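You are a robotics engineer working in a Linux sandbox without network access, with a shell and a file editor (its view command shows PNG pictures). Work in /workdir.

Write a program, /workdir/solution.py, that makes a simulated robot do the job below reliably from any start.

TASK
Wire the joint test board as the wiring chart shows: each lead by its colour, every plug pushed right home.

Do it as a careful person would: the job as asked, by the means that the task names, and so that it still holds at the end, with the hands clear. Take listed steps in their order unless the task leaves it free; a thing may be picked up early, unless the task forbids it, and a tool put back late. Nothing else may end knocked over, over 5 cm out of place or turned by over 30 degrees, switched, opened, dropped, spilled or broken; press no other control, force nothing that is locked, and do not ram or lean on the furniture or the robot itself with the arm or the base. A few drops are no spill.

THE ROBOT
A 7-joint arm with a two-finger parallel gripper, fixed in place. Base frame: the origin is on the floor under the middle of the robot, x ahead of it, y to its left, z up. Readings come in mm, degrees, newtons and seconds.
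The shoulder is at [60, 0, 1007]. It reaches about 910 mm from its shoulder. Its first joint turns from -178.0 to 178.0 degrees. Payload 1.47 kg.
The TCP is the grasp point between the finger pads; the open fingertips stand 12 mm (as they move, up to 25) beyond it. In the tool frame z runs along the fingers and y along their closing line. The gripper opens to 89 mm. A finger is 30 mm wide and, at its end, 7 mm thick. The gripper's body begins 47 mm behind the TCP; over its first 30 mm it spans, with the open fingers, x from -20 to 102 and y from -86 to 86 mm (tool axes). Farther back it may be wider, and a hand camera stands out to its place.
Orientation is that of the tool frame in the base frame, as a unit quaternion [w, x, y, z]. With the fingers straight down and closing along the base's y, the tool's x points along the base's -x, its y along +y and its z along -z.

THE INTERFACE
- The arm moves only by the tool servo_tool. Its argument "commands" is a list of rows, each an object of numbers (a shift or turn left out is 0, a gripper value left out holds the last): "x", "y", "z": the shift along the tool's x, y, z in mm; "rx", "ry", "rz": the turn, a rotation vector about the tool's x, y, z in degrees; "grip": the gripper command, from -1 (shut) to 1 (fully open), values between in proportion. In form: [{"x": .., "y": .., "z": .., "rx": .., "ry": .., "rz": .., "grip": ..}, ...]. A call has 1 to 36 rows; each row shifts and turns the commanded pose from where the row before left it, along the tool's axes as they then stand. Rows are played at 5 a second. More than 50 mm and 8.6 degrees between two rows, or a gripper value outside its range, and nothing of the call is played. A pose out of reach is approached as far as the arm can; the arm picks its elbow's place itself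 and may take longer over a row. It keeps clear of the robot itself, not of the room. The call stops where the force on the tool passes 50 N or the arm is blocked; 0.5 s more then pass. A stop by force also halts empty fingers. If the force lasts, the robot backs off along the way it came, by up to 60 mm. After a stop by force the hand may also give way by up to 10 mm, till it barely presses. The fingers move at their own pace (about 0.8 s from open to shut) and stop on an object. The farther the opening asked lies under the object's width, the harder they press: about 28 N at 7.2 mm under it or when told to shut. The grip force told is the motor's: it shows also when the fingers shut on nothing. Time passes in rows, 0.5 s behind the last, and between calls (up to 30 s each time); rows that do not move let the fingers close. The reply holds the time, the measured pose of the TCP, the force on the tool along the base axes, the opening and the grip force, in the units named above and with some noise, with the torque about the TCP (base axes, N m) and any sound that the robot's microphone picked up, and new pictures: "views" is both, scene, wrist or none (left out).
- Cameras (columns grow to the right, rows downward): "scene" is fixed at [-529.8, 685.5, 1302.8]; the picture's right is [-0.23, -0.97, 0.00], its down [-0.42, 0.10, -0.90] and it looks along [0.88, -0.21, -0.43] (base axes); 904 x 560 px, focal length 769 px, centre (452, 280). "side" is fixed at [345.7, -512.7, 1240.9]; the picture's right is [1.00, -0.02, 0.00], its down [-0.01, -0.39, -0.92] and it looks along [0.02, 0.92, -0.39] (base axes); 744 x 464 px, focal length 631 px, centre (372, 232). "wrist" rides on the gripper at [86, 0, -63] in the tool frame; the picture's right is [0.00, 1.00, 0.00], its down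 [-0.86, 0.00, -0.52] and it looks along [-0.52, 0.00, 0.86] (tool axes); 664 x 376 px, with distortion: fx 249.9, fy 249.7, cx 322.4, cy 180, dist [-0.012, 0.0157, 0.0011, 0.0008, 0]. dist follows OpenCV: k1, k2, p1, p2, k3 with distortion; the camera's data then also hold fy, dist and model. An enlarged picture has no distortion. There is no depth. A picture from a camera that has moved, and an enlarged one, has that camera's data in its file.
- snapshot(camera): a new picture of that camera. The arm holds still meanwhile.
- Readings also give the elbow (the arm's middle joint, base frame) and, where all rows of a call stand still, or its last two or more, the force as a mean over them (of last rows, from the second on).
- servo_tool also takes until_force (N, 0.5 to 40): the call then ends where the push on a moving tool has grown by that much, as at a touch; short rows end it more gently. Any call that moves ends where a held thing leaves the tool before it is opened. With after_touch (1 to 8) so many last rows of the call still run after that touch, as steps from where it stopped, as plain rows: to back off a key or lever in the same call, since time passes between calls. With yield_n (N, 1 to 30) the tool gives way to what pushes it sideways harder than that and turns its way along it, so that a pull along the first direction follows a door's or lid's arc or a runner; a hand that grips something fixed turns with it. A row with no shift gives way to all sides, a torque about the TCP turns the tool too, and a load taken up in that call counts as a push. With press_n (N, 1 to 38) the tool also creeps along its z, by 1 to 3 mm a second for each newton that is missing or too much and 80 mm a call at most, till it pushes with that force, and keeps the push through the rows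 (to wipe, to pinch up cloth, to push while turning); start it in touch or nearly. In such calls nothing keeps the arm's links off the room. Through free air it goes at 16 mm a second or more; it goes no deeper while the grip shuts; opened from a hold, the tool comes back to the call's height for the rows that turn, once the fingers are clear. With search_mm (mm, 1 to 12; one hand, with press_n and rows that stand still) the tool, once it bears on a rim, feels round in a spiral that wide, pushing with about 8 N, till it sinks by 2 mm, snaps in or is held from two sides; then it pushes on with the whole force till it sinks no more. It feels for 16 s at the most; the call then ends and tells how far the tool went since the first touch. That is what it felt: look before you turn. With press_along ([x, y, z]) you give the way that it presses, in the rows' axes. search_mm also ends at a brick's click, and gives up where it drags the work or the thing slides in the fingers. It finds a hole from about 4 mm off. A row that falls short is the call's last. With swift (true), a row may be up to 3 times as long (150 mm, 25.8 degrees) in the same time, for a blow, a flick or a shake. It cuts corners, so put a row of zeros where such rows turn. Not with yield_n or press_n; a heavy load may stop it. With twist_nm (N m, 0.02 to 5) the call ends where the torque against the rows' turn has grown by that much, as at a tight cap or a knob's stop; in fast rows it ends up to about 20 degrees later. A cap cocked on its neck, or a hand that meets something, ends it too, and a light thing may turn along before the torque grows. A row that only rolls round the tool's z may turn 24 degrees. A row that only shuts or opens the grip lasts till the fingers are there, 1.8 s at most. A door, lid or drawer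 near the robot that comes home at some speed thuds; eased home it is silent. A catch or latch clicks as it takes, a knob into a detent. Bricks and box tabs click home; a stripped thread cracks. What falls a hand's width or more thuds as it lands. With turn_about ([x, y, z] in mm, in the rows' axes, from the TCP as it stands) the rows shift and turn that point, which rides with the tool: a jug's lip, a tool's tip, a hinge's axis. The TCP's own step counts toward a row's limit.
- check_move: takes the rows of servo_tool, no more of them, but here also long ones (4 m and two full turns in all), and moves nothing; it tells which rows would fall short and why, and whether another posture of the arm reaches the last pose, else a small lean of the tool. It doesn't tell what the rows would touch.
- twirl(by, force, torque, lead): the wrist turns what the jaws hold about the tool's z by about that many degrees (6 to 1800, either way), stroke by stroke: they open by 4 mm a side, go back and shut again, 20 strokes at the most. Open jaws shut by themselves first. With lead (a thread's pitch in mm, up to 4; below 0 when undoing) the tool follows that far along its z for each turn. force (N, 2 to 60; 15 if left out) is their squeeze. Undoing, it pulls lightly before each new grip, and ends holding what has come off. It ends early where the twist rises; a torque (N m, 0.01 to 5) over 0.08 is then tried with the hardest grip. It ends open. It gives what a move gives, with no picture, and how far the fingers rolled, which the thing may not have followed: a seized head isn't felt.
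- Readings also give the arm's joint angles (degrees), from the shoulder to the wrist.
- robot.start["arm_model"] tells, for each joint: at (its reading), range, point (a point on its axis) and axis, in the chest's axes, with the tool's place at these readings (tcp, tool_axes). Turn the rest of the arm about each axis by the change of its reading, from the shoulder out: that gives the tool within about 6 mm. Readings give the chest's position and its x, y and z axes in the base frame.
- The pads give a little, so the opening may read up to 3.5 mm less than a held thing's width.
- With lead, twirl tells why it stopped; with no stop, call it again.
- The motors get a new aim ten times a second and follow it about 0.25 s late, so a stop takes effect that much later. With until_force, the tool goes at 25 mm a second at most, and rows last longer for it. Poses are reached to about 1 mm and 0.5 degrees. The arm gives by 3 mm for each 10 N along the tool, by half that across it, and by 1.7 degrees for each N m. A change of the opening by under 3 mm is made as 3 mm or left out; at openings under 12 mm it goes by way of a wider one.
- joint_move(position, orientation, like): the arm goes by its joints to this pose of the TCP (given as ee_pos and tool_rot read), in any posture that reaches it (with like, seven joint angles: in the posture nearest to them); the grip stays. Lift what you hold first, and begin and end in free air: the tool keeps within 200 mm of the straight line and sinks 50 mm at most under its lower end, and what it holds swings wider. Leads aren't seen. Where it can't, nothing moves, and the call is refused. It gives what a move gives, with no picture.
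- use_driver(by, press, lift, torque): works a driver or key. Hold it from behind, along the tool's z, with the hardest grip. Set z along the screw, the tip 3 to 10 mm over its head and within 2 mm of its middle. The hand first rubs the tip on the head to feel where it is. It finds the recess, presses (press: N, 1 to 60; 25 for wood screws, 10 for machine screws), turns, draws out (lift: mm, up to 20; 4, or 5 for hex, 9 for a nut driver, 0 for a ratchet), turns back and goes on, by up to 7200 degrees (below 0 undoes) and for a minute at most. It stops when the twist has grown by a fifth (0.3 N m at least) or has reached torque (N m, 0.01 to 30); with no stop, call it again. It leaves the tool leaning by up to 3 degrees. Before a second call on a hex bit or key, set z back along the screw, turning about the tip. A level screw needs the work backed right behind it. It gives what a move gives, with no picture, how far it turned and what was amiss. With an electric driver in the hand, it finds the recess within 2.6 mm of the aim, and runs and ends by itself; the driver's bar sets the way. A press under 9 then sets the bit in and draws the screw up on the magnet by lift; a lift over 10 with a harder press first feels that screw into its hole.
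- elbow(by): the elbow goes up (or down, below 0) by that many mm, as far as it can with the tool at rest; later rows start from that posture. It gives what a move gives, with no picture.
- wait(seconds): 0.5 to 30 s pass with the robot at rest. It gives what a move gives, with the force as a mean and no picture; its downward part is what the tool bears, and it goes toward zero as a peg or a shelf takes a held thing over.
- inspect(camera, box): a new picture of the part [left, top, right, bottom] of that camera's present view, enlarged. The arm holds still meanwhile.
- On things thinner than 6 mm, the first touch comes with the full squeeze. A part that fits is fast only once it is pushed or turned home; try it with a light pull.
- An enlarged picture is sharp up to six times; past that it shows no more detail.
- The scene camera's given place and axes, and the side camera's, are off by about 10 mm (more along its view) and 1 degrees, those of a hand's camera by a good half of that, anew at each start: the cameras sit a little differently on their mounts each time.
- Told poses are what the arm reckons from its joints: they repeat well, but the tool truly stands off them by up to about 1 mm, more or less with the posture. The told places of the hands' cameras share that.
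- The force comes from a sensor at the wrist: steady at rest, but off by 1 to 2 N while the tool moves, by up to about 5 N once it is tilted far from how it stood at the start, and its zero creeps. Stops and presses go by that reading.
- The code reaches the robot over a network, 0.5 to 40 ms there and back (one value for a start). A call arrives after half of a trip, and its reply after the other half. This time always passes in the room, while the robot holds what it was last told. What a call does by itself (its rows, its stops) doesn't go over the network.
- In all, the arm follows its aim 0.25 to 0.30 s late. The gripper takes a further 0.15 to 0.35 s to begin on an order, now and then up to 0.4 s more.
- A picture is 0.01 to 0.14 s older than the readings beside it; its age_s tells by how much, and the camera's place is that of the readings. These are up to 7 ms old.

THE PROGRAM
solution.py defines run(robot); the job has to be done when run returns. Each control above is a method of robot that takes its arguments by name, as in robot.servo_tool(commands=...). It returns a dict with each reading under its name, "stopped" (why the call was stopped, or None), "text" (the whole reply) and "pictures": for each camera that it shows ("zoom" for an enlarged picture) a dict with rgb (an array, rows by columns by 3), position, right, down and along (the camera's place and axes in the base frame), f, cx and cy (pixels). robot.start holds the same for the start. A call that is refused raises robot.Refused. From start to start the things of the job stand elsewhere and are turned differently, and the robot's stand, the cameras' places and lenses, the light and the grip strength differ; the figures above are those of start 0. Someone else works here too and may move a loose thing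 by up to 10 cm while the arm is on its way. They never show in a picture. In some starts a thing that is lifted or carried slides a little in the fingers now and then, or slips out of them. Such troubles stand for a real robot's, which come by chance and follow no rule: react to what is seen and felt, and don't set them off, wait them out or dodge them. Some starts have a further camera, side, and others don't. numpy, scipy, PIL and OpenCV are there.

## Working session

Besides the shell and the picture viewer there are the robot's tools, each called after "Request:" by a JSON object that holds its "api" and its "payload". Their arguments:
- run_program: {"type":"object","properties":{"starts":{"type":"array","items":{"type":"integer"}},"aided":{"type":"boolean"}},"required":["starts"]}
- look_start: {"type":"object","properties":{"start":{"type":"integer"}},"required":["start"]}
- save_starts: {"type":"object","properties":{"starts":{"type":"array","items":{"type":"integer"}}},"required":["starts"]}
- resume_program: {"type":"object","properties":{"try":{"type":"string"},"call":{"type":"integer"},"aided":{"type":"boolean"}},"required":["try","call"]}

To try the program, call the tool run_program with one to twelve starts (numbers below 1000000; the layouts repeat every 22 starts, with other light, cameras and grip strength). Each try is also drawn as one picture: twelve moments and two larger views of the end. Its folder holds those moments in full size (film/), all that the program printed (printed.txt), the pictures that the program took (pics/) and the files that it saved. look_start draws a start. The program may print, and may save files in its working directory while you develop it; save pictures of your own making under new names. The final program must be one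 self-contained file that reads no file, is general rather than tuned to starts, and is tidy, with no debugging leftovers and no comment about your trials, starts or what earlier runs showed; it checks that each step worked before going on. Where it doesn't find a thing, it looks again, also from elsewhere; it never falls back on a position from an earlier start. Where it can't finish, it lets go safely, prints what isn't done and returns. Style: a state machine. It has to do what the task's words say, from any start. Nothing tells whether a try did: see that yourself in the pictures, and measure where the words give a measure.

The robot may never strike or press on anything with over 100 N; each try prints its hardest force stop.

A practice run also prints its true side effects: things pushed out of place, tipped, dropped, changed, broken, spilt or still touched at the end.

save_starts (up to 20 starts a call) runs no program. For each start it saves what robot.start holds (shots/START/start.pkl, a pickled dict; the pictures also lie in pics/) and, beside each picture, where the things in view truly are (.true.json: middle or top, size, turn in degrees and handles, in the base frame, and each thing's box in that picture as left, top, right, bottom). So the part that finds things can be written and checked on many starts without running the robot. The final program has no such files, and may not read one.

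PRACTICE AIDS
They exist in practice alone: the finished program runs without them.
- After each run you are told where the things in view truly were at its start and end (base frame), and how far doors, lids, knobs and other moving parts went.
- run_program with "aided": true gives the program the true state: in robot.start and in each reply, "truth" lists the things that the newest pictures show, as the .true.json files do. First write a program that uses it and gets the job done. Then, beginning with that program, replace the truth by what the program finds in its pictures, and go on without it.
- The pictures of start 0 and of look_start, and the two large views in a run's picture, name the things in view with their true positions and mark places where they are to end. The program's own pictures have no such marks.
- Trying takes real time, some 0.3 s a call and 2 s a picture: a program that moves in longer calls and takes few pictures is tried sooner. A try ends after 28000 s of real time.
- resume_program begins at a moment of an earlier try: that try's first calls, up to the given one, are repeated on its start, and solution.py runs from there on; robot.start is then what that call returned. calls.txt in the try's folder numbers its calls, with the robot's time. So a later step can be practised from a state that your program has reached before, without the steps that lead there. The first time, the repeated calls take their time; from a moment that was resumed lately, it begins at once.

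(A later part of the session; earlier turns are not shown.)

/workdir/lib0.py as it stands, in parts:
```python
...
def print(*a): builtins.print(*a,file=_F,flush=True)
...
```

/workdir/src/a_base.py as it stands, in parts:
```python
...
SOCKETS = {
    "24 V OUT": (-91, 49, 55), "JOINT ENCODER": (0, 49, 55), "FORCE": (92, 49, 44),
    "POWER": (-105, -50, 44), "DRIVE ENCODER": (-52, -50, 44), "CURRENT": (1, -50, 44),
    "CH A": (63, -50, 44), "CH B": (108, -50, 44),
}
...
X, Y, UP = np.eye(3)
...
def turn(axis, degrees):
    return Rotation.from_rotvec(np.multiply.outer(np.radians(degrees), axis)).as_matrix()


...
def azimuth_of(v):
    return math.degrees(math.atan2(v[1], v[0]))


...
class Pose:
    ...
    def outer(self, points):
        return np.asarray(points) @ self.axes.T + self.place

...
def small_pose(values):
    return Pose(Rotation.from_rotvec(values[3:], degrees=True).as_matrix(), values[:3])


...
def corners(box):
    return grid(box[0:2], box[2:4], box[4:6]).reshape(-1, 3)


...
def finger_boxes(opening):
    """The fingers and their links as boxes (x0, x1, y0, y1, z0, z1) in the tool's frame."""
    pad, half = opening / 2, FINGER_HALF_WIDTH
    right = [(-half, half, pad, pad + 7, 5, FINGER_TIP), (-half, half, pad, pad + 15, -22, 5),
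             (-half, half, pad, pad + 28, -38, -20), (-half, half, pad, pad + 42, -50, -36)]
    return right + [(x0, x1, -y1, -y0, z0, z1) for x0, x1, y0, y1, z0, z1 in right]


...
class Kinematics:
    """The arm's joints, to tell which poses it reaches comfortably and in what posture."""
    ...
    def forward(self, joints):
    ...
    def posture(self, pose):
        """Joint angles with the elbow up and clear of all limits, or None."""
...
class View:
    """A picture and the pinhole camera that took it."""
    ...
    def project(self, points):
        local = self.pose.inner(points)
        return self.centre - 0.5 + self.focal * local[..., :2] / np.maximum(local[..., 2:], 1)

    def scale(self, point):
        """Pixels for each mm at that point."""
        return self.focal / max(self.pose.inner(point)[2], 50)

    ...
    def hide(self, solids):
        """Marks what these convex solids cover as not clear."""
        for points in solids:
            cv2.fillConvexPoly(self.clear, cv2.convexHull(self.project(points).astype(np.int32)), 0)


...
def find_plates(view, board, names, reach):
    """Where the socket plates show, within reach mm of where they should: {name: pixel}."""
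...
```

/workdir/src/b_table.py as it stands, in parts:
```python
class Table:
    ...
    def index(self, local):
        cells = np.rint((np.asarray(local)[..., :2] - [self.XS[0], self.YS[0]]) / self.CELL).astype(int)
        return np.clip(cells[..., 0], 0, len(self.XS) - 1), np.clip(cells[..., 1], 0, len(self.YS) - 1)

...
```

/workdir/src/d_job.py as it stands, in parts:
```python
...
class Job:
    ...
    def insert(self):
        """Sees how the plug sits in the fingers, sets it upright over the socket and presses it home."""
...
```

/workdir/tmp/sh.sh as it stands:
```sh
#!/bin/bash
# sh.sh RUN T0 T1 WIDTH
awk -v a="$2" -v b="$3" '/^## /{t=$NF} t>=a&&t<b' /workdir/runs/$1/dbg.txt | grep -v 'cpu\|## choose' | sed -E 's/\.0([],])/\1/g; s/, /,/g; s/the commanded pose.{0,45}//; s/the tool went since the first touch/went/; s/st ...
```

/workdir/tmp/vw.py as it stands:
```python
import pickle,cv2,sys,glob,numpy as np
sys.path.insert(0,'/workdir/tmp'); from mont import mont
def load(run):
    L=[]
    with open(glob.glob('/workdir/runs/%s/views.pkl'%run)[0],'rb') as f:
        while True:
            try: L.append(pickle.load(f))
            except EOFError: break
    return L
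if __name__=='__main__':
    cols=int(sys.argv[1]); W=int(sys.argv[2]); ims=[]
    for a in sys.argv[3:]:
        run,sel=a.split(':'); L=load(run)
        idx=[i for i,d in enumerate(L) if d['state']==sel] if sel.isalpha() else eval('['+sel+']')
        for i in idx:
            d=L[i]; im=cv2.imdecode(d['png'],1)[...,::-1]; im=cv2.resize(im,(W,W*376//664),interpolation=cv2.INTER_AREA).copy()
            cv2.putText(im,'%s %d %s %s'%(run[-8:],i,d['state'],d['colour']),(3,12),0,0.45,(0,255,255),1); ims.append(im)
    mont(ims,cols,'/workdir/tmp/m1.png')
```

```bash
cd /workdir; grep -v '^    \|cpu\|choose' runs/012_start21/dbg.txt | cut -c1-110 | sed -n '16,75p'; grep -n '50 N' runs/012_start21/dbg.txt | cut -c1-260
```

```text
## carry red 24 V OUT 78.2
held [-15.8   0.   28.8] -> [-16.3  -0.   29. ] dtheta -1.4
spot [  21.  -130.1    9.9] swing 45
## insert red 24 V OUT 82.3
## find grey DRIVE ENCODER 94.5
plug [261.3 -83.   16.4] az 93 lean 0 roll 0 theta 24 [-16.    0.   30.2]
## pick grey DRIVE ENCODER 99.4
plug [261.3 -83.   17.4] az 93 lean 0 roll 0 theta 24 [-16.6   0.   28.9]
## carry grey DRIVE ENCODER 106.5
held [-16.9   0.   30.3] -> [-17.2   0.   31.4] dtheta -0.3
spot [  82. -146.    0.] swing 0
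## insert grey DRIVE ENCODER 119.8
## find grey JOINT ENCODER 145.1
plug [160.3 -79.5  13.9] az 155 lean 43 roll -21 theta 24 [-14.7  -0.   33. ]
## pick grey JOINT ENCODER 150.4
## find grey JOINT ENCODER 163.3
plug [159.6 -82.5  15. ] az 156 lean 42 roll -22 theta 27 [-13.7   0.   34.2]
## pick grey JOINT ENCODER 169.1
## find grey JOINT ENCODER 180.7
plug [159.8 -83.9  14. ] az 156 lean 42 roll -22 theta 27 [-14.3   0.   32.9]
## pick grey JOINT ENCODER 186.5
plug [159.8 -83.9  14. ] az 156 lean 42 roll -22 theta 27 [-14.3   0.   32.9]
## carry grey JOINT ENCODER 194.2
held [-13.3   0.   35.7] -> [-12.9  -0.   35.9] dtheta 7.2
spot [159.8 -83.9  14. ] swing 0
## insert grey JOINT ENCODER 199.8
## find blue CH B 213.6
plug [542.9 -66.7  16.4] az 93 lean 0 roll 0 theta 24 [-16.    0.   30.2]
## pick blue CH B 220.2
plug [542.9 -66.7  17.4] az 93 lean 0 roll 0 theta 24 [-16.6   0.   28.9]
## carry blue CH B 227.2
held [-16.3   0.   30.3] -> [-16.2  -0.   30.9] dtheta -1.1
spot [272. -64.   0.] swing 0
## insert blue CH B 240.1
## put_down blue CH B 278.5
## find blue CH B 282.8
plug [217.2 -38.7  11.4] az -121 lean 0 roll 0 theta 24 [-16.6   0.   28.9]
## pick blue CH B 287.9
## find blue CH B 302.4
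plug [217.4 -38.8  11.4] az -122 lean 0 roll 0 theta 24 [-16.6  -0.   28.9]
## pick blue CH B 309.1
## find blue CH B 323.8
plug [217.4 -38.8  11.4] az -122 lean 0 roll 0 theta 24 [-16.6  -0.   28.9]
## pick blue CH B 330.4
## find blue CH B 344.9
plug [216.6 -38.2  11.4] az -122 lean 0 roll 0 theta 24 [-16.6   0.   28.9]
## pick blue CH B 351.5
## find blue CH B 366.8
plug [216.7 -38.3  11.4] az -123 lean 0 roll 0 theta 24 [-16.6   0.   28.9]
## pick blue CH B 374.4
## find blue CH B 388.6
plug [217.4 -38.8  11.4] az -122 lean 0 roll 0 theta 24 [-16.6  -0.   28.9]
## pick blue CH B 395.2
## find blue CH B 409.5
plug [217.4 -38.8  11.4] az -122 lean 0 roll 0 theta 24 [-16.6  -0.   28.9]
## pick blue CH B 416.1
## find blue CH B 430.5
plug [217.8 -37.9  11.4] az -121 lean 0 roll 0 theta 24 [-16.6   0.   28.9]
## pick blue CH B 437.2
## find blue CH B 451.6
571:    move 633.0 False [152.0, 623.1, 854.7] az35 J [108, 88, -12, 62, 72, -88, -25] F [-0.5, -2.4, -0.5] w 14.0 ['out of reach, approached as far as the arm can: row 7 (row 7: the arm is stretched; short by 3.0 mm and 3.0 de', 'the wrist leant on something,
573:    move 633.9 False [148.4, 623.4, 855.0] az35 J [108, 90, -13, 60, 72, -88, -25] F [1.5, -2.1, 0.5] w 14.0 ['the wrist leant on something, up to 123 N', 'hardest press of base, trunk or arm so far: 101 N', 'stops so far: 2, the hardest at 50 N', 'stopped
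574:    move 634.9 False [139.9, 623.4, 854.5] az36 J [108, 94, -14, 53, 72, -89, -27] F [2.6, 0.9, 0.0] w 14.0 ['out of reach, approached as far as the arm can: row 2 (row 2: the arm is stretched; short by 7.0 mm and 6.0 de', 'the wrist leant on something, up
576:    move 635.9 False [134.8, 624.0, 854.4] az36 J [108, 96, -14, 49, 73, -90, -28] F [-0.5, -3.8, 3.2] w 14.0 ['out of reach, approached as far as the arm can: row 2 (row 2: the arm is stretched; short by 3.0 mm and 1.0 de', 'the wrist leant on something, 
577:    move 636.7 False [129.5, 631.7, 852.8] az37 J [108, 97, -14, 47, 72, -89, -29] F [1.4, -1.8, 0.3] w 14.0 ['out of reach, approached as far as the arm can: row 1 (row 1: the arm is stretched; short by 6.0 mm and 4.0 de', 'the wrist leant on something, u
579:    move 637.8 False [130.0, 637.4, 849.6] az39 J [109, 95, -13, 50, 71, -87, -28] F [0.2, -1.4, 2.7] w 14.0 ['out of reach, approached as far as the arm can: row 2 (row 2: the arm is stretched; short by 4.0 mm and 2.0 de', 'the wrist leant on something, u
582:    grip 638.9 None [129.1, 637.2, 848.0] az39 J [109, 96, -14, 49, 71, -87, -28] F [6.3, -4.6, 9.8] w 32.0 ['the wrist leant on something, up to 13 N', 'hardest press of base, trunk or arm so far: 101 N', 'stops so far: 6, the hardest at 50 N'] [([210.0, 
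583:    move 640.1 False [98.7, 612.9, 843.6] az39 J [116, 93, -19, 59, 80, -87, -23] F [4.7, -0.1, 7.3] w 32.0 ['the wrist leant on something, up to 12 N', 'hardest press of base, trunk or arm so far: 101 N', 'stops so far: 6, the hardest at 50 N'] [([210.0, 
584:    move 643.5 False [97.0, 609.0, 963.8] az39 J [87, 63, 45, 29, 117, -86, -112] F [0.5, -0.9, 0.1] w 32.0 ['hardest press of base, trunk or arm so far: 101 N', 'stops so far: 6, the hardest at 50 N'] [([210.0, 579.0, 805.0], -55.0, 1), ([149.0, 662.0, 83
589:    jump 648.5 True [-18.1, 486.0, 961.4] az86 J [97, -10, 4, 140, -15, 24, 26] F [-0.2, -0.6, 0.3] w 32.0 ['hardest press of base, trunk or arm so far: 101 N', 'stops so far: 6, the hardest at 50 N'] [([210.0, 579.0, 805.0], -55.0, 1), ([149.0, 662.0, 832
591:    move 650.2 True [200.9, 471.2, 961.7] az86 J [94, -11, -22, 140, 7, 23, -21] F [0.0, -0.8, 0.2] w 32.0 ['hardest press of base, trunk or arm so far: 101 N', 'stops so far: 6, the hardest at 50 N'] [([210.0, 579.0, 805.0], -55.0, 1), ([149.0, 662.0, 832
596:    move 658.0 True [91.1, 615.5, 846.7] az215 J [128, 37, -28, 113, -95, 49, -14] F [0.9, -2.1, 0.0] w 32.0 ['hardest press of base, trunk or arm so far: 101 N', 'stops so far: 6, the hardest at 50 N'] [([210.0, 579.0, 805.0], -55.0, 1), ([149.0, 662.0, 8
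598:    move 659.9 True [114.5, 635.2, 839.1] az215 J [124, 40, -28, 109, -96, 47, -13] F [0.5, -1.9, 0.1] w 32.0 ['hardest press of base, trunk or arm so far: 101 N', 'stops so far: 6, the hardest at 50 N'] [([210.0, 579.0, 805.0], -55.0, 1), ([149.0, 662.0, 
599:    move 661.3 True [126.4, 646.4, 834.7] az215 J [122, 42, -28, 107, -98, 45, -13] F [0.6, -2.2, 0.3] w 32.0 ['hardest press of base, trunk or arm so far: 101 N', 'stops so far: 6, the hardest at 50 N'] [([210.0, 579.0, 805.0], -55.0, 1), ([150.0, 664.0, 
600:    grip 662.7 None [126.6, 646.3, 834.0] az215 J [122, 42, -28, 107, -98, 45, -12] F [0.7, -1.9, 0.3] w 0.0 ['hardest press of base, trunk or arm so far: 101 N', 'stops so far: 6, the hardest at 50 N'] [([210.0, 579.0, 805.0], -55.0, 1), ([161.0, 700.0, 8
601:    grip 664.1 None [126.8, 646.3, 833.9] az215 J [122, 42, -28, 107, -98, 45, -12] F [0.7, -1.9, 0.4] w 32.0 ['hardest press of base, trunk or arm so far: 101 N', 'stops so far: 6, the hardest at 50 N'] [([210.0, 579.0, 805.0], -55.0, 1), ([161.0, 700.0, 
602:    move 665.4 True [94.2, 617.8, 854.7] az215 J [127, 36, -27, 113, -96, 50, -14] F [0.8, -1.9, 0.4] w 32.0 ['hardest press of base, trunk or arm so far: 101 N', 'stops so far: 6, the hardest at 50 N'] [([210.0, 579.0, 805.0], -55.0, 1), ([161.0, 700.0, 8
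603:    move 668.5 True [92.9, 599.8, 970.3] az215 J [75, 47, 9, 49, 12, 102, -132] F [0.6, -0.1, 0.9] w 32.0 ['hardest press of base, trunk or arm so far: 101 N', 'stops so far: 6, the hardest at 50 N'] [([210.0, 579.0, 805.0], -55.0, 1), ([161.0, 700.0, 805.
608:    jump 672.2 True [32.8, 591.2, 1044.5] az82 J [92, 3, 2, 111, -9, 39, 18] F [-0.1, -0.6, 0.3] w 32.0 ['hardest press of base, trunk or arm so far: 101 N', 'stops so far: 6, the hardest at 50 N'] [([210.0, 579.0, 805.0], -55.0, 1), ([161.0, 700.0, 805.0]
610:    move 674.0 True [251.1, 559.9, 1044.6] az82 J [76, 3, -6, 111, 10, 40, -18] F [0.1, -0.5, 0.4] w 32.0 ['hardest press of base, trunk or arm so far: 101 N', 'stops so far: 6, the hardest at 50 N'] [([210.0, 579.0, 805.0], -55.0, 1), ([161.0, 700.0, 805.
615:    move 681.0 True [125.3, 666.9, 862.3] az222 J [91, 32, -2, 99, -50, 33, -94] F [0.4, -1.4, 0.5] w 32.0 ['hardest press of base, trunk or arm so far: 101 N', 'stops so far: 6, the hardest at 50 N'] [([210.0, 579.0, 805.0], -55.0, 1), ([161.0, 700.0, 805
617:    move 682.8 True [137.8, 679.2, 836.6] az222 J [90, 37, -3, 95, -50, 31, -93] F [0.1, -1.2, 0.1] w 32.0 ['hardest press of base, trunk or arm so far: 101 N', 'stops so far: 6, the hardest at 50 N'] [([210.0, 579.0, 805.0], -55.0, 1), ([161.0, 700.0, 805
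618:    move 684.2 True [146.4, 687.1, 825.7] az222 J [89, 40, -3, 93, -51, 30, -94] F [-0.5, -2.5, 4.5] w 32.0 ['hardest press of base, trunk or arm so far: 101 N', 'stops so far: 6, the hardest at 50 N'] [([210.0, 579.0, 805.0], -55.0, 1), ([165.0, 702.0, 80
619:    grip 685.6 None [150.9, 684.3, 826.4] az222 J [89, 40, -3, 94, -51, 30, -94] F [2.2, -11.3, 8.1] w 17.2 ['hardest press of base, trunk or arm so far: 101 N', 'stops so far: 6, the hardest at 50 N'] [([210.0, 579.0, 805.0], -55.0, 1), ([167.0, 705.0, 80
620:    grip 687.7 None [151.6, 683.5, 826.8] az222 J [89, 39, -3, 94, -51, 31, -94] F [0.0, -1.4, 1.1] w 31.6 ['hardest press of base, trunk or arm so far: 101 N', 'stops so far: 6, the hardest at 50 N'] [([210.0, 579.0, 805.0], -55.0, 1), ([169.0, 699.0, 803
621:    move 689.0 False [126.4, 668.5, 866.5] az222 J [90, 32, -1, 98, -49, 33, -94] F [-0.1, -1.2, 0.2] w 31.6 ['hardest press of base, trunk or arm so far: 101 N', 'stops so far: 6, the hardest at 50 N'] [([210.0, 579.0, 805.0], -55.0, 1), ([166.0, 699.0, 8
622:    move 691.4 True [116.1, 569.2, 969.1] az222 J [66, 42, 22, 59, 2, 100, -137] F [0.8, 0.2, 0.4] w 31.6 ['hardest press of base, trunk or arm so far: 101 N', 'stops so far: 6, the hardest at 50 N'] [([210.0, 579.0, 805.0], -55.0, 1), ([166.0, 699.0, 804.
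627:    jump 695.2 True [45.9, 636.6, 1010.2] az81 J [92, 13, 0, 104, -9, 36, 17] F [0.1, -0.7, 0.6] w 32.0 ['hardest press of base, trunk or arm so far: 101 N', 'stops so far: 6, the hardest at 50 N'] [([210.0, 579.0, 805.0], -55.0, 1), ([166.0, 699.0, 804.0]
629:    move 697.1 True [263.6, 601.6, 1009.8] az81 J [71, 12, -1, 105, 9, 36, -17] F [0.0, -0.9, 0.2] w 31.6 ['hardest press of base, trunk or arm so far: 101 N', 'stops so far: 6, the hardest at 50 N'] [([210.0, 579.0, 805.0], -55.0, 1), ([166.0, 699.0, 804.
634:    move 704.1 True [125.0, 671.4, 863.0] az214 J [88, 35, 4, 93, -52, 42, -86] F [0.3, -1.2, 0.3] w 31.6 ['hardest press of base, trunk or arm so far: 101 N', 'stops so far: 6, the hardest at 50 N'] [([210.0, 579.0, 805.0], -55.0, 1), ([166.0, 699.0, 804.
636:    move 705.9 True [140.0, 682.4, 837.7] az214 J [87, 40, 4, 90, -53, 40, -86] F [0.4, -1.2, 0.1] w 32.0 ['hardest press of base, trunk or arm so far: 101 N', 'stops so far: 6, the hardest at 50 N'] [([210.0, 579.0, 805.0], -55.0, 1), ([166.0, 699.0, 804.
637:    move 707.3 True [149.0, 687.5, 823.6] az214 J [86, 42, 3, 88, -53, 39, -86] F [-0.3, -1.5, 1.8] w 32.0 ['hardest press of base, trunk or arm so far: 101 N', 'stops so far: 6, the hardest at 50 N'] [([210.0, 579.0, 805.0], -55.0, 1), ([171.0, 702.0, 804
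638:    grip 708.7 None [152.4, 683.4, 822.3] az214 J [86, 42, 3, 89, -53, 40, -86] F [1.8, -10.2, 5.1] w 16.8 ['hardest press of base, trunk or arm so far: 101 N', 'stops so far: 6, the hardest at 50 N'] [([210.0, 579.0, 805.0], -55.0, 0), ([176.0, 705.0, 803
639:    grip 710.8 None [152.7, 682.4, 822.6] az214 J [86, 42, 3, 89, -53, 40, -86] F [0.2, -1.5, 0.2] w 31.6 ['hardest press of base, trunk or arm so far: 101 N', 'stops so far: 6, the hardest at 50 N'] [([210.0, 579.0, 805.0], -55.0, 0), ([178.0, 701.0, 804.
640:    move 712.1 False [126.1, 672.0, 866.1] az214 J [87, 35, 5, 93, -52, 43, -87] F [0.4, -1.1, -0.2] w 32.0 ['hardest press of base, trunk or arm so far: 101 N', 'stops so far: 6, the hardest at 50 N'] [([210.0, 579.0, 805.0], -55.0, 0), ([178.0, 701.0, 80
641:    move 714.7 True [118.5, 593.1, 969.7] az214 J [64, 48, 27, 51, 0, 101, -128] F [0.5, 0.4, 0.4] w 31.6 ['hardest press of base, trunk or arm so far: 101 N', 'stops so far: 6, the hardest at 50 N'] [([210.0, 579.0, 805.0], -55.0, 0), ([178.0, 701.0, 804.
646:    jump 718.4 True [50.5, 635.5, 1009.2] az81 J [88, 13, 4, 105, -10, 36, 18] F [-0.1, -0.8, 0.5] w 31.6 ['hardest press of base, trunk or arm so far: 101 N', 'stops so far: 6, the hardest at 50 N'] [([210.0, 579.0, 805.0], -55.0, 0), ([178.0, 701.0, 804.
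648:    move 720.9 True [267.7, 600.8, 1009.5] az81 J [67, 12, 3, 105, 8, 35, -16] F [-0.2, -0.7, 0.6] w 31.6 ['hardest press of base, trunk or arm so far: 101 N', 'stops so far: 6, the hardest at 50 N'] [([210.0, 579.0, 805.0], -55.0, 0), ([178.0, 701.0, 804.
653:    move 728.0 True [139.5, 680.8, 865.4] az207 J [86, 40, 6, 84, -41, 50, -92] F [0.8, -1.5, 0.1] w 31.6 ['hardest press of base, trunk or arm so far: 101 N', 'stops so far: 6, the hardest at 50 N'] [([210.0, 579.0, 805.0], -55.0, 0), ([178.0, 701.0, 804.
655:    move 729.9 True [153.4, 688.8, 838.2] az207 J [85, 43, 5, 82, -42, 47, -92] F [0.8, -1.1, 0.4] w 31.6 ['hardest press of base, trunk or arm so far: 101 N', 'stops so far: 6, the hardest at 50 N'] [([210.0, 579.0, 805.0], -55.0, 0), ([178.0, 701.0, 804.
656:    move 731.2 True [160.7, 692.2, 824.5] az207 J [84, 46, 5, 80, -42, 47, -92] F [-0.4, -1.4, 2.5] w 32.0 ['hardest press of base, trunk or arm so far: 101 N', 'stops so far: 6, the hardest at 50 N'] [([210.0, 579.0, 805.0], -55.0, 0), ([180.0, 703.0, 804
657:    grip 732.4 None [157.2, 690.5, 828.9] az207 J [85, 45, 5, 81, -42, 47, -92] F [-3.3, -11.2, 9.6] w 2.4 ['hardest press of base, trunk or arm so far: 101 N', 'stops so far: 6, the hardest at 50 N'] [([210.0, 579.0, 805.0], -55.0, 0), ([178.0, 704.0, 805
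658:    grip 734.4 None [157.6, 689.4, 829.1] az207 J [84, 44, 5, 82, -42, 46, -92] F [0.4, -1.2, 0.0] w 32.0 ['hardest press of base, trunk or arm so far: 101 N', 'stops so far: 6, the hardest at 50 N'] [([210.0, 579.0, 805.0], -55.0, 0), ([177.0, 706.0, 805.
659:    move 735.8 False [140.1, 681.8, 869.1] az207 J [85, 40, 6, 83, -41, 51, -92] F [0.4, -1.3, 0.0] w 32.0 ['hardest press of base, trunk or arm so far: 101 N', 'stops so far: 6, the hardest at 50 N'] [([210.0, 579.0, 805.0], -55.0, 0), ([177.0, 706.0, 805
660:    move 738.1 True [131.9, 603.0, 968.9] az207 J [63, 48, 26, 50, 2, 99, -123] F [0.4, 0.3, 0.2] w 32.0 ['hardest press of base, trunk or arm so far: 101 N', 'stops so far: 6, the hardest at 50 N'] [([210.0, 579.0, 805.0], -55.0, 0), ([177.0, 706.0, 805.0
665:    jump 741.7 True [62.8, 638.2, 1009.1] az80 J [88, 13, 3, 104, -10, 35, 18] F [0.4, -1.0, 0.2] w 32.0 ['hardest press of base, trunk or arm so far: 101 N', 'stops so far: 6, the hardest at 50 N'] [([210.0, 579.0, 805.0], -55.0, 0), ([177.0, 706.0, 805.0
667:    move 743.7 True [278.8, 598.9, 1009.3] az80 J [67, 13, 2, 104, 8, 36, -16] F [0.0, -0.9, 0.5] w 32.0 ['hardest press of base, trunk or arm so far: 101 N', 'stops so far: 6, the hardest at 50 N'] [([210.0, 579.0, 805.0], -55.0, 0), ([177.0, 706.0, 805.0
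672:    move 750.3 True [135.8, 682.4, 866.5] az211 J [86, 38, 5, 87, -46, 46, -91] F [0.3, -1.2, 0.1] w 32.0 ['hardest press of base, trunk or arm so far: 101 N', 'stops so far: 6, the hardest at 50 N'] [([210.0, 579.0, 805.0], -55.0, 0), ([177.0, 706.0, 805.
674:    move 752.3 True [152.6, 691.0, 838.7] az211 J [85, 42, 5, 85, -46, 44, -91] F [0.6, -1.3, 0.4] w 32.0 ['hardest press of base, trunk or arm so far: 101 N', 'stops so far: 6, the hardest at 50 N'] [([210.0, 579.0, 805.0], -55.0, 0), ([177.0, 706.0, 805.
675:    move 753.7 True [159.3, 696.0, 826.0] az211 J [85, 44, 4, 83, -47, 43, -91] F [-0.5, -2.0, 2.2] w 32.0 ['hardest press of base, trunk or arm so far: 101 N', 'stops so far: 6, the hardest at 50 N'] [([210.0, 579.0, 805.0], -55.0, 0), ([176.0, 708.0, 804
676:    grip 755.1 None [156.6, 694.8, 829.7] az211 J [85, 44, 4, 83, -47, 44, -91] F [-1.3, -5.2, 3.2] w 0.0 ['hardest press of base, trunk or arm so far: 101 N', 'stops so far: 7, the hardest at 50 N', 'stopped in row 1: the force on the tool passed its limi
677:    grip 757.3 None [157.6, 693.9, 829.9] az211 J [85, 44, 4, 84, -47, 43, -91] F [0.3, -1.3, 0.1] w 32.0 ['hardest press of base, trunk or arm so far: 101 N', 'stops so far: 7, the hardest at 50 N'] [([210.0, 579.0, 805.0], -55.0, 0), ([174.0, 714.0, 803.
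678:    move 758.7 True [135.5, 681.6, 875.3] az211 J [86, 38, 6, 87, -46, 48, -92] F [0.4, -1.4, 0.2] w 32.0 ['hardest press of base, trunk or arm so far: 101 N', 'stops so far: 7, the hardest at 50 N'] [([210.0, 579.0, 805.0], -55.0, 0), ([174.0, 714.0, 803.
679:    move 760.9 True [125.1, 582.3, 968.9] az211 J [61, 43, 27, 59, 2, 96, -127] F [0.4, 0.4, 0.3] w 32.0 ['hardest press of base, trunk or arm so far: 101 N', 'stops so far: 7, the hardest at 50 N'] [([210.0, 579.0, 805.0], -55.0, 0), ([174.0, 714.0, 803.0
684:    move 765.0 True [85.7, 603.8, 1011.5] az77 J [74, 7, 16, 112, -12, 35, 20] F [0.3, -0.7, 0.6] w 32.0 ['hardest press of base, trunk or arm so far: 101 N', 'stops so far: 7, the hardest at 50 N'] [([210.0, 579.0, 805.0], -55.0, 0), ([174.0, 714.0, 803.0
686:    move 766.6 True [299.9, 551.4, 1011.2] az77 J [56, 6, 10, 113, 8, 34, -17] F [0.0, -0.6, 0.1] w 32.0 ['hardest press of base, trunk or arm so far: 101 N', 'stops so far: 7, the hardest at 50 N'] [([210.0, 579.0, 805.0], -55.0, 0), ([174.0, 714.0, 803.0
```

```bash
cd /workdir; cat > tmp/t5.py <<'E'
import sys,pickle,time,os; os.chdir('/workdir/tmp'); sys.path.insert(0,'/workdir/src')
from a_base import *
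np.set_printoptions(precision=2,suppress=True)
k=Kinematics(pickle.load(open('/workdir/shots/0/start.pkl','rb')))
for q in ([108,88,-12,62,72,-88,-25],[94,60,-30,148,13,-96,32]):
    t,p,a=k.forward(np.array(q,float)); print(t.place,t.axes[:,2]); print(p[2:].round(),a[4:]); print(k.posture(t))
E
python tmp/t5.py; tmp/sh.sh 012_start21 615 633 130 | grep -v look| cut -c1-100; tmp/sh.sh 012_start21 227 283 220 | grep -v look | sed 's/F \[[^]]*\]//' | head -14; tmp/sh.sh 012_start12 112 116 260
```

```text
[150.1  622.85 857.94] [0.78 0.54 0.32]
[[ -30.  279. 1017.]
 [ -21.  284.  966.]
 [ -42.  527.  714.]
 [ -42.  527.  714.]
 [  34.  541.  810.]] [[ 0.02  0.53 -0.85]
 [-0.63  0.66  0.4 ]
 [ 0.78  0.54  0.32]]
[ 103.     53.99    0.    104.47 -117.04   99.57  159.88]
[298.98 414.52 824.54] [ 0.52  0.84 -0.18]
[[  42.  253. 1154.]
 [  67.  278. 1114.]
 [ 198.  178.  804.]
 [ 198.  178.  804.]
 [ 221.  289.  851.]] [[ 0.3  -0.49 -0.82]
 [-0.78  0.38 -0.51]
 [ 0.52  0.84 -0.18]]
None
## carry yellow CURRENT 621.8
move 624.6 True [72.3,569.7,898] az174 J [86,23,-5,99,25,61,-105] F [0,0,0.4] w 14.0 [] [([210,579,8
held [-16.9   0.   28.2] -> [-14.5   0.   16. ] dtheta -78.6
move 631.0 True [158.4,623.6,894.8] az35 J [95,51,13,88,84,-66,-46] F [0.6,-1.9,0.1] w 14.0 [] [([21
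spot [  13.6 -150.4    9.8] swing 0
## insert yellow CURRENT 631.0
move 633.0 False [152,623.1,854.7] az35 J [108,88,-12,62,72,-88,-25] F [-0.5,-2.4,-0.5] w 14.0 ['OOR
move 633.9 False [148.4,623.4,855] az35 J [108,90,-13,60,72,-88,-25] F [1.5,-2.1,0.5] w 14.0 ['the w
move 634.9 False [139.9,623.4,854.5] az36 J [108,94,-14,53,72,-89,-27] F [2.6,0.9,0] w 14.0 ['OOR: r
move 635.9 False [134.8,624,854.4] az36 J [108,96,-14,49,73,-90,-28] F [-0.5,-3.8,3.2] w 14.0 ['OOR:
move 636.7 False [129.5,631.7,852.8] az37 J [108,97,-14,47,72,-89,-29] F [1.4,-1.8,0.3] w 14.0 ['OOR
move 637.8 False [130,637.4,849.6] az39 J [109,95,-13,50,71,-87,-28] F [0.2,-1.4,2.7] w 14.0 ['OOR: 
## carry blue CH B 227.2
move 233.3 True [269.6,369.4,1087.8] az35 J [74,-18,-9,118,-8,72,32]  w 14.0 [] [([268,368,1060],-55,57),([365,382,789],99,9)]
wait 235.3 None [269.9,369.3,1087.7] az35 J [74,-18,-9,118,-8,72,32]  w 14.0 [] [([268,368,1060],-55,57),([345,393,784],102,5)]
move 238.5 True [246.8,466.1,938.7] az35 J [69,-5,3,137,-49,27,77]  w 14.0 [] [([255,472,913],-56,32),([346,414,769],82,67)]
held [-16.3   0.   30.3] -> [-16.2  -0.   30.9] dtheta -1.1
move 240.1 True [218,534.9,894.8] az34 J [76,14,12,130,-106,52,140]  w 14.0 [] [([236,547,878],-57,1),([342,416,771],46,68)]
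spot [272. -64.   0.] swing 0
## insert blue CH B 240.1
move 241.3 True [216,533.5,848.3] az35 J [77,20,12,130,-113,56,148]  w 14.0 [] [([235,547,831],-56,0),([344,421,766],22,88)]
move 242.3 True [217.4,534.5,837.6] az35 J [78,22,10,130,-114,55,150]  w 14.0 [] [([236,548,821],-56,0),([344,421,765],28,90)]
press_down 252.4 False [216.3,528.3,825.4] az33 J [80,25,11,130,-114,63,153]  w 14.0 ['went: [-1.2,-6.6,-9.7]','stop 4: sank; 5),([344,421,765],24,90)]
move 253.6 True [215.6,528.9,840.1] az33 J [79,23,12,131,-113,62,152]  w 14.0 [] [([235,542,825],-58,5),([344,421,765],87,90)]
move 254.4 True [216.9,534.1,847.8] az35 J [77,21,12,130,-112,55,148]  w 14.0 [] [([235,547,831],-56,1),([344,421,765],90,89)]
move 255.5 True [216.2,534.7,838.8] az35 J [77,22,12,130,-113,57,150]  w 14.0 [] [([235,548,822],-56,1),([344,421,765],30,90)]
## carry grey DRIVE ENCODER 112.5
move 114.6 False [249.4,367.1,963.8] az46 J [73,-2,-12,118,3,75,14] F [-1,0,1.6] w 0.0 ['heard: thud','stop 8: the held thing left the tool; 2,90),([273,320,765],-38,90)]
spot [ -82. -212.    0.] swing 0
## dropped grey DRIVE ENCODER 114.6
grip 116.0 None [249.4,367,963.6] az46 J [73,-2,-12,118,3,75,14] F [-1.1,-0.1,1.5] w 31.9 [] [([232,343,765],-32,90),([273,320,765],-38,90)]
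move 117.4 True [255.2,374,1015.8] az46 J [72,-2,-11,109,3,84,14] F [-0.5,-0.6,1.7] w 31.9 [] [([232,343,765],-32,90),([273,320,765],-38,90)]
```

```bash
cd /workdir; grep -v '^    \|cpu\|choose' runs/012_start12/dbg.txt | cut -c1-100 | sed -n '31,52p'; python - <<'E'
import sys; sys.path.insert(0,'tmp'); from vw import load
for r in ('012_start12','012_start21'):
    print(r,[(i,d['state'][:4],(d['colour'] or '-')[0],round(d['time'])) for i,d in enumerate(load(r)) if d['time']<290 and d['state'] in('pick','insert')])
E
```

```text
## carry grey DRIVE ENCODER 130.3
held [-15.3   0.   31.3] -> [-14.7   0.   32.8] dtheta 0.0
spot [  74. -152.    0.] swing 0
## insert grey DRIVE ENCODER 142.6
## find grey JOINT ENCODER 160.7
plug [  40.4 -128.3    9.1] az 101 lean 17 roll 0 theta 15 [-17.5   0.   27.2]
## pick grey JOINT ENCODER 166.8
plug [  40.4 -128.3    9.1] az 101 lean 17 roll 0 theta 15 [-17.5   0.   27.2]
## carry grey JOINT ENCODER 175.1
spot [  40.4 -128.3    9.1] swing None
## put_down grey JOINT ENCODER 175.1
## find grey JOINT ENCODER 179.7
plug [  40.1 -128.3    9.1] az 99 lean 17 roll 0 theta 18 [-16.9   0.   28.8]
## pick grey JOINT ENCODER 185.9
plug [  40.1 -128.3    9.1] az 99 lean 17 roll 0 theta 18 [-16.9   0.   28.8]
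## carry grey JOINT ENCODER 194.3
spot [  40.1 -128.3    9.1] swing None
## put_down grey JOINT ENCODER 194.3
## find grey JOINT ENCODER 198.4
plug [  40.1 -128.3    9.1] az 99 lean 17 roll 0 theta 18 [-16.9   0.   28.8]
## pick grey JOINT ENCODER 203.0
plug [  40.1 -128.3    9.1] az 99 lean 17 roll 0 theta 18 [-16.9   0.   28.8]
012_start12 [(11, 'pick', 'r', 38), (13, 'inse', 'r', 59), (16, 'pick', 'r', 79), (18, 'inse', 'r', 91), (21, 'pick', 'g', 108), (24, 'pick', 'g', 126), (26, 'inse', 'g', 144), (27, 'inse', 'g', 151), (30, 'pick', 'g', 170), (33, 'pick', 'g', 190), (36, 'pick', 'g', 207), (39, 'pick', 'g', 223), (42, 'pick', 'g', 240), (45, 'pick', 'g', 258), (48, 'pick', 'g', 274)]
012_start21 [(10, 'pick', 'r', 36), (12, 'inse', 'r', 56), (15, 'pick', 'r', 74), (17, 'inse', 'r', 84), (20, 'pick', 'g', 102), (22, 'inse', 'g', 121), (23, 'inse', 'g', 132), (26, 'pick', 'g', 153), (29, 'pick', 'g', 172), (32, 'pick', 'g', 190), (34, 'inse', 'g', 201), (37, 'pick', 'b', 223), (39, 'inse', 'b', 241), (40, 'inse', 'b', 254), (41, 'inse', 'b', 267)]
```

```bash
cd /workdir; cat > tmp/dv.py <<'E'
import sys,os,pickle,time; sys.path.insert(0,'/workdir/tmp')
from vw import load,mont
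exec(''.join(open('/workdir/src/'+f).read() for f in ('a_base.py','b_table.py','c_plugs.py','d_job.py')),globals())
np.set_printoptions(precision=1,suppress=True,linewidth=200)
def view(d,err=None,gain='log'):
    R,p=d['told']
    pic=dict(rgb=cv2.imdecode(d['png'],1),right=R[:,0],down=R[:,1],along=R[:,2],position=p,f=d['f'],cx=d['centre'][0],cy=d['centre'][1])
    v=View(pic,Pose(*d['err']) if err is None else err,d['gain'] if isinstance(gain,str) else gain)
    v.hide([Pose(*d['tool']).outer(corners(b)) for b in finger_boxes(d['width'])])
    return v
E
cat > tmp/t6.py <<'E'
from dv import *
L=load('012_start2'); v=view(L[0]); print(v.gain*100)
hsv=cv2.cvtColor(cv2.GaussianBlur(v.rgb,(0,0),1)/255,cv2.COLOR_RGB2HSV)
for n,(x,y) in dict(orange=(355,100),green=(420,120),blue=(300,155),mat=(500,180),table=(100,50)).items(): print(n,v.rgb[y,x],hsv[y,x]*[1,100,100])
names=list(SOCKETS)
data=[]
for r in ('012_start0','012_start12','012_start21'):
    L=load(r); b=Pose(*L[6]['board']); V=[view(d,Pose(*L[6]['err'])) for d in L[1:5]]
    S=[(v,find_plates(v,b,SOCKETS,4)) for v in V]; print([len(p) for v,p in S]); data.append((b,S))
def res(x):
    S0=np.array([SOCKETS[n] for n in names])+x[:24].reshape(8,3); out=[]
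    for k,(b,S) in enumerate(data):
        y=x[24+10*k:34+10*k]; B=b@Pose(turn(UP,y[3]),y[:3]); e=small_pose(y[4:])
        for v,pl in S:
            v.pose=v.told@e
            for n,px in pl.items():
                P=B.outer(S0[names.index(n)]); out+=list((v.project(P)-px)/v.scale(P))
        out+=list(y[4:7]/30)+list(y[7:]/4)+[(B.place[2]-750)/3]
    return np.r_[out,x[:24]/20]
r=optimize.least_squares(res,np.zeros(54),loss='soft_l1',f_scale=0.3)
print(np.array([SOCKETS[n] for n in names])+r.x[:24].reshape(8,3)); np.set_printoptions(precision=2); print(r.x[24:].reshape(3,10)); print(np.median(np.abs(r.fun)),np.abs(r.fun).max())
for k,(b,S) in enumerate(data): y=r.x[24+10*k:34+10*k]; B=b@Pose(turn(UP,y[3]),y[:3]); print(B.place,azimuth_of(B.axes[:,0]))
E
cd tmp; python t6.py
```

```text
[ 86.   93.9 102. ]
orange [147.1  87.4  61.2] [17.7 58.3 57. ]
green [103.2 116.5 108.2] [142.1  12.   45.8]
blue [ 62.8  74.2 101. ] [221.6  36.6  40.4]
mat [64.5 70.5 75.5] [204.6  16.7  29.3]
table [161.7 157.8 152. ] [28.4  5.5 63.5]
[6, 8, 8, 6]Traceback (most recent call last):
  File "/workdir/tmp/t6.py", line 8, in <module>
    L=load(r); b=Pose(*L[6]['board']); V=[view(d,Pose(*L[6]['err'])) for d in L[1:5]]
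                 ~~~~^^^^^^^^^^^^^^^^
TypeError: dv.Pose() argument after * must be an iterable, not NoneType
```

```bash
cd /workdir && ls && ls src tmp runs | head -100 && wc -l src/*.py && cat mk.sh
```

```text
e1.py
e2.py
e3.py
e4.py
e5.py
e6.py
e7.py
lib0.py
mk.sh
pics
runs
shots
solution.py
src
start0
tmp
runs:
003_start0
004_start0
005_start0
006_start0
007_start0
008_start0
009_start0
010_start1
010_start12
010_start3
010_start4
010_start5
010_start6
010_start7
010_start9
011_start0
012_start0
012_start12
012_start2
012_start21

src:
a_base.py
b_table.py
c_plugs.py
d_job.py
dev_log.py
dev_truth.py

tmp:
ba0.py
dbg.txt
dv.py
lay.py
m1.png
m2.png
mont.py
sh.sh
show.py
t2.py
t3.py
t4.py
t5.py
t6.py
t_board.py
views.pkl
vw.py
  403 src/a_base.py
   69 src/b_table.py
    0 src/c_plugs.py
  316 src/d_job.py
   51 src/dev_log.py
   33 src/dev_truth.py
  872 total
#!/bin/bash
# build solution.py from the sources plus optional dev hooks
cd /workdir/src; cat a_base.py b_table.py c_plugs.py d_job.py "$@" > ../solution.py
```

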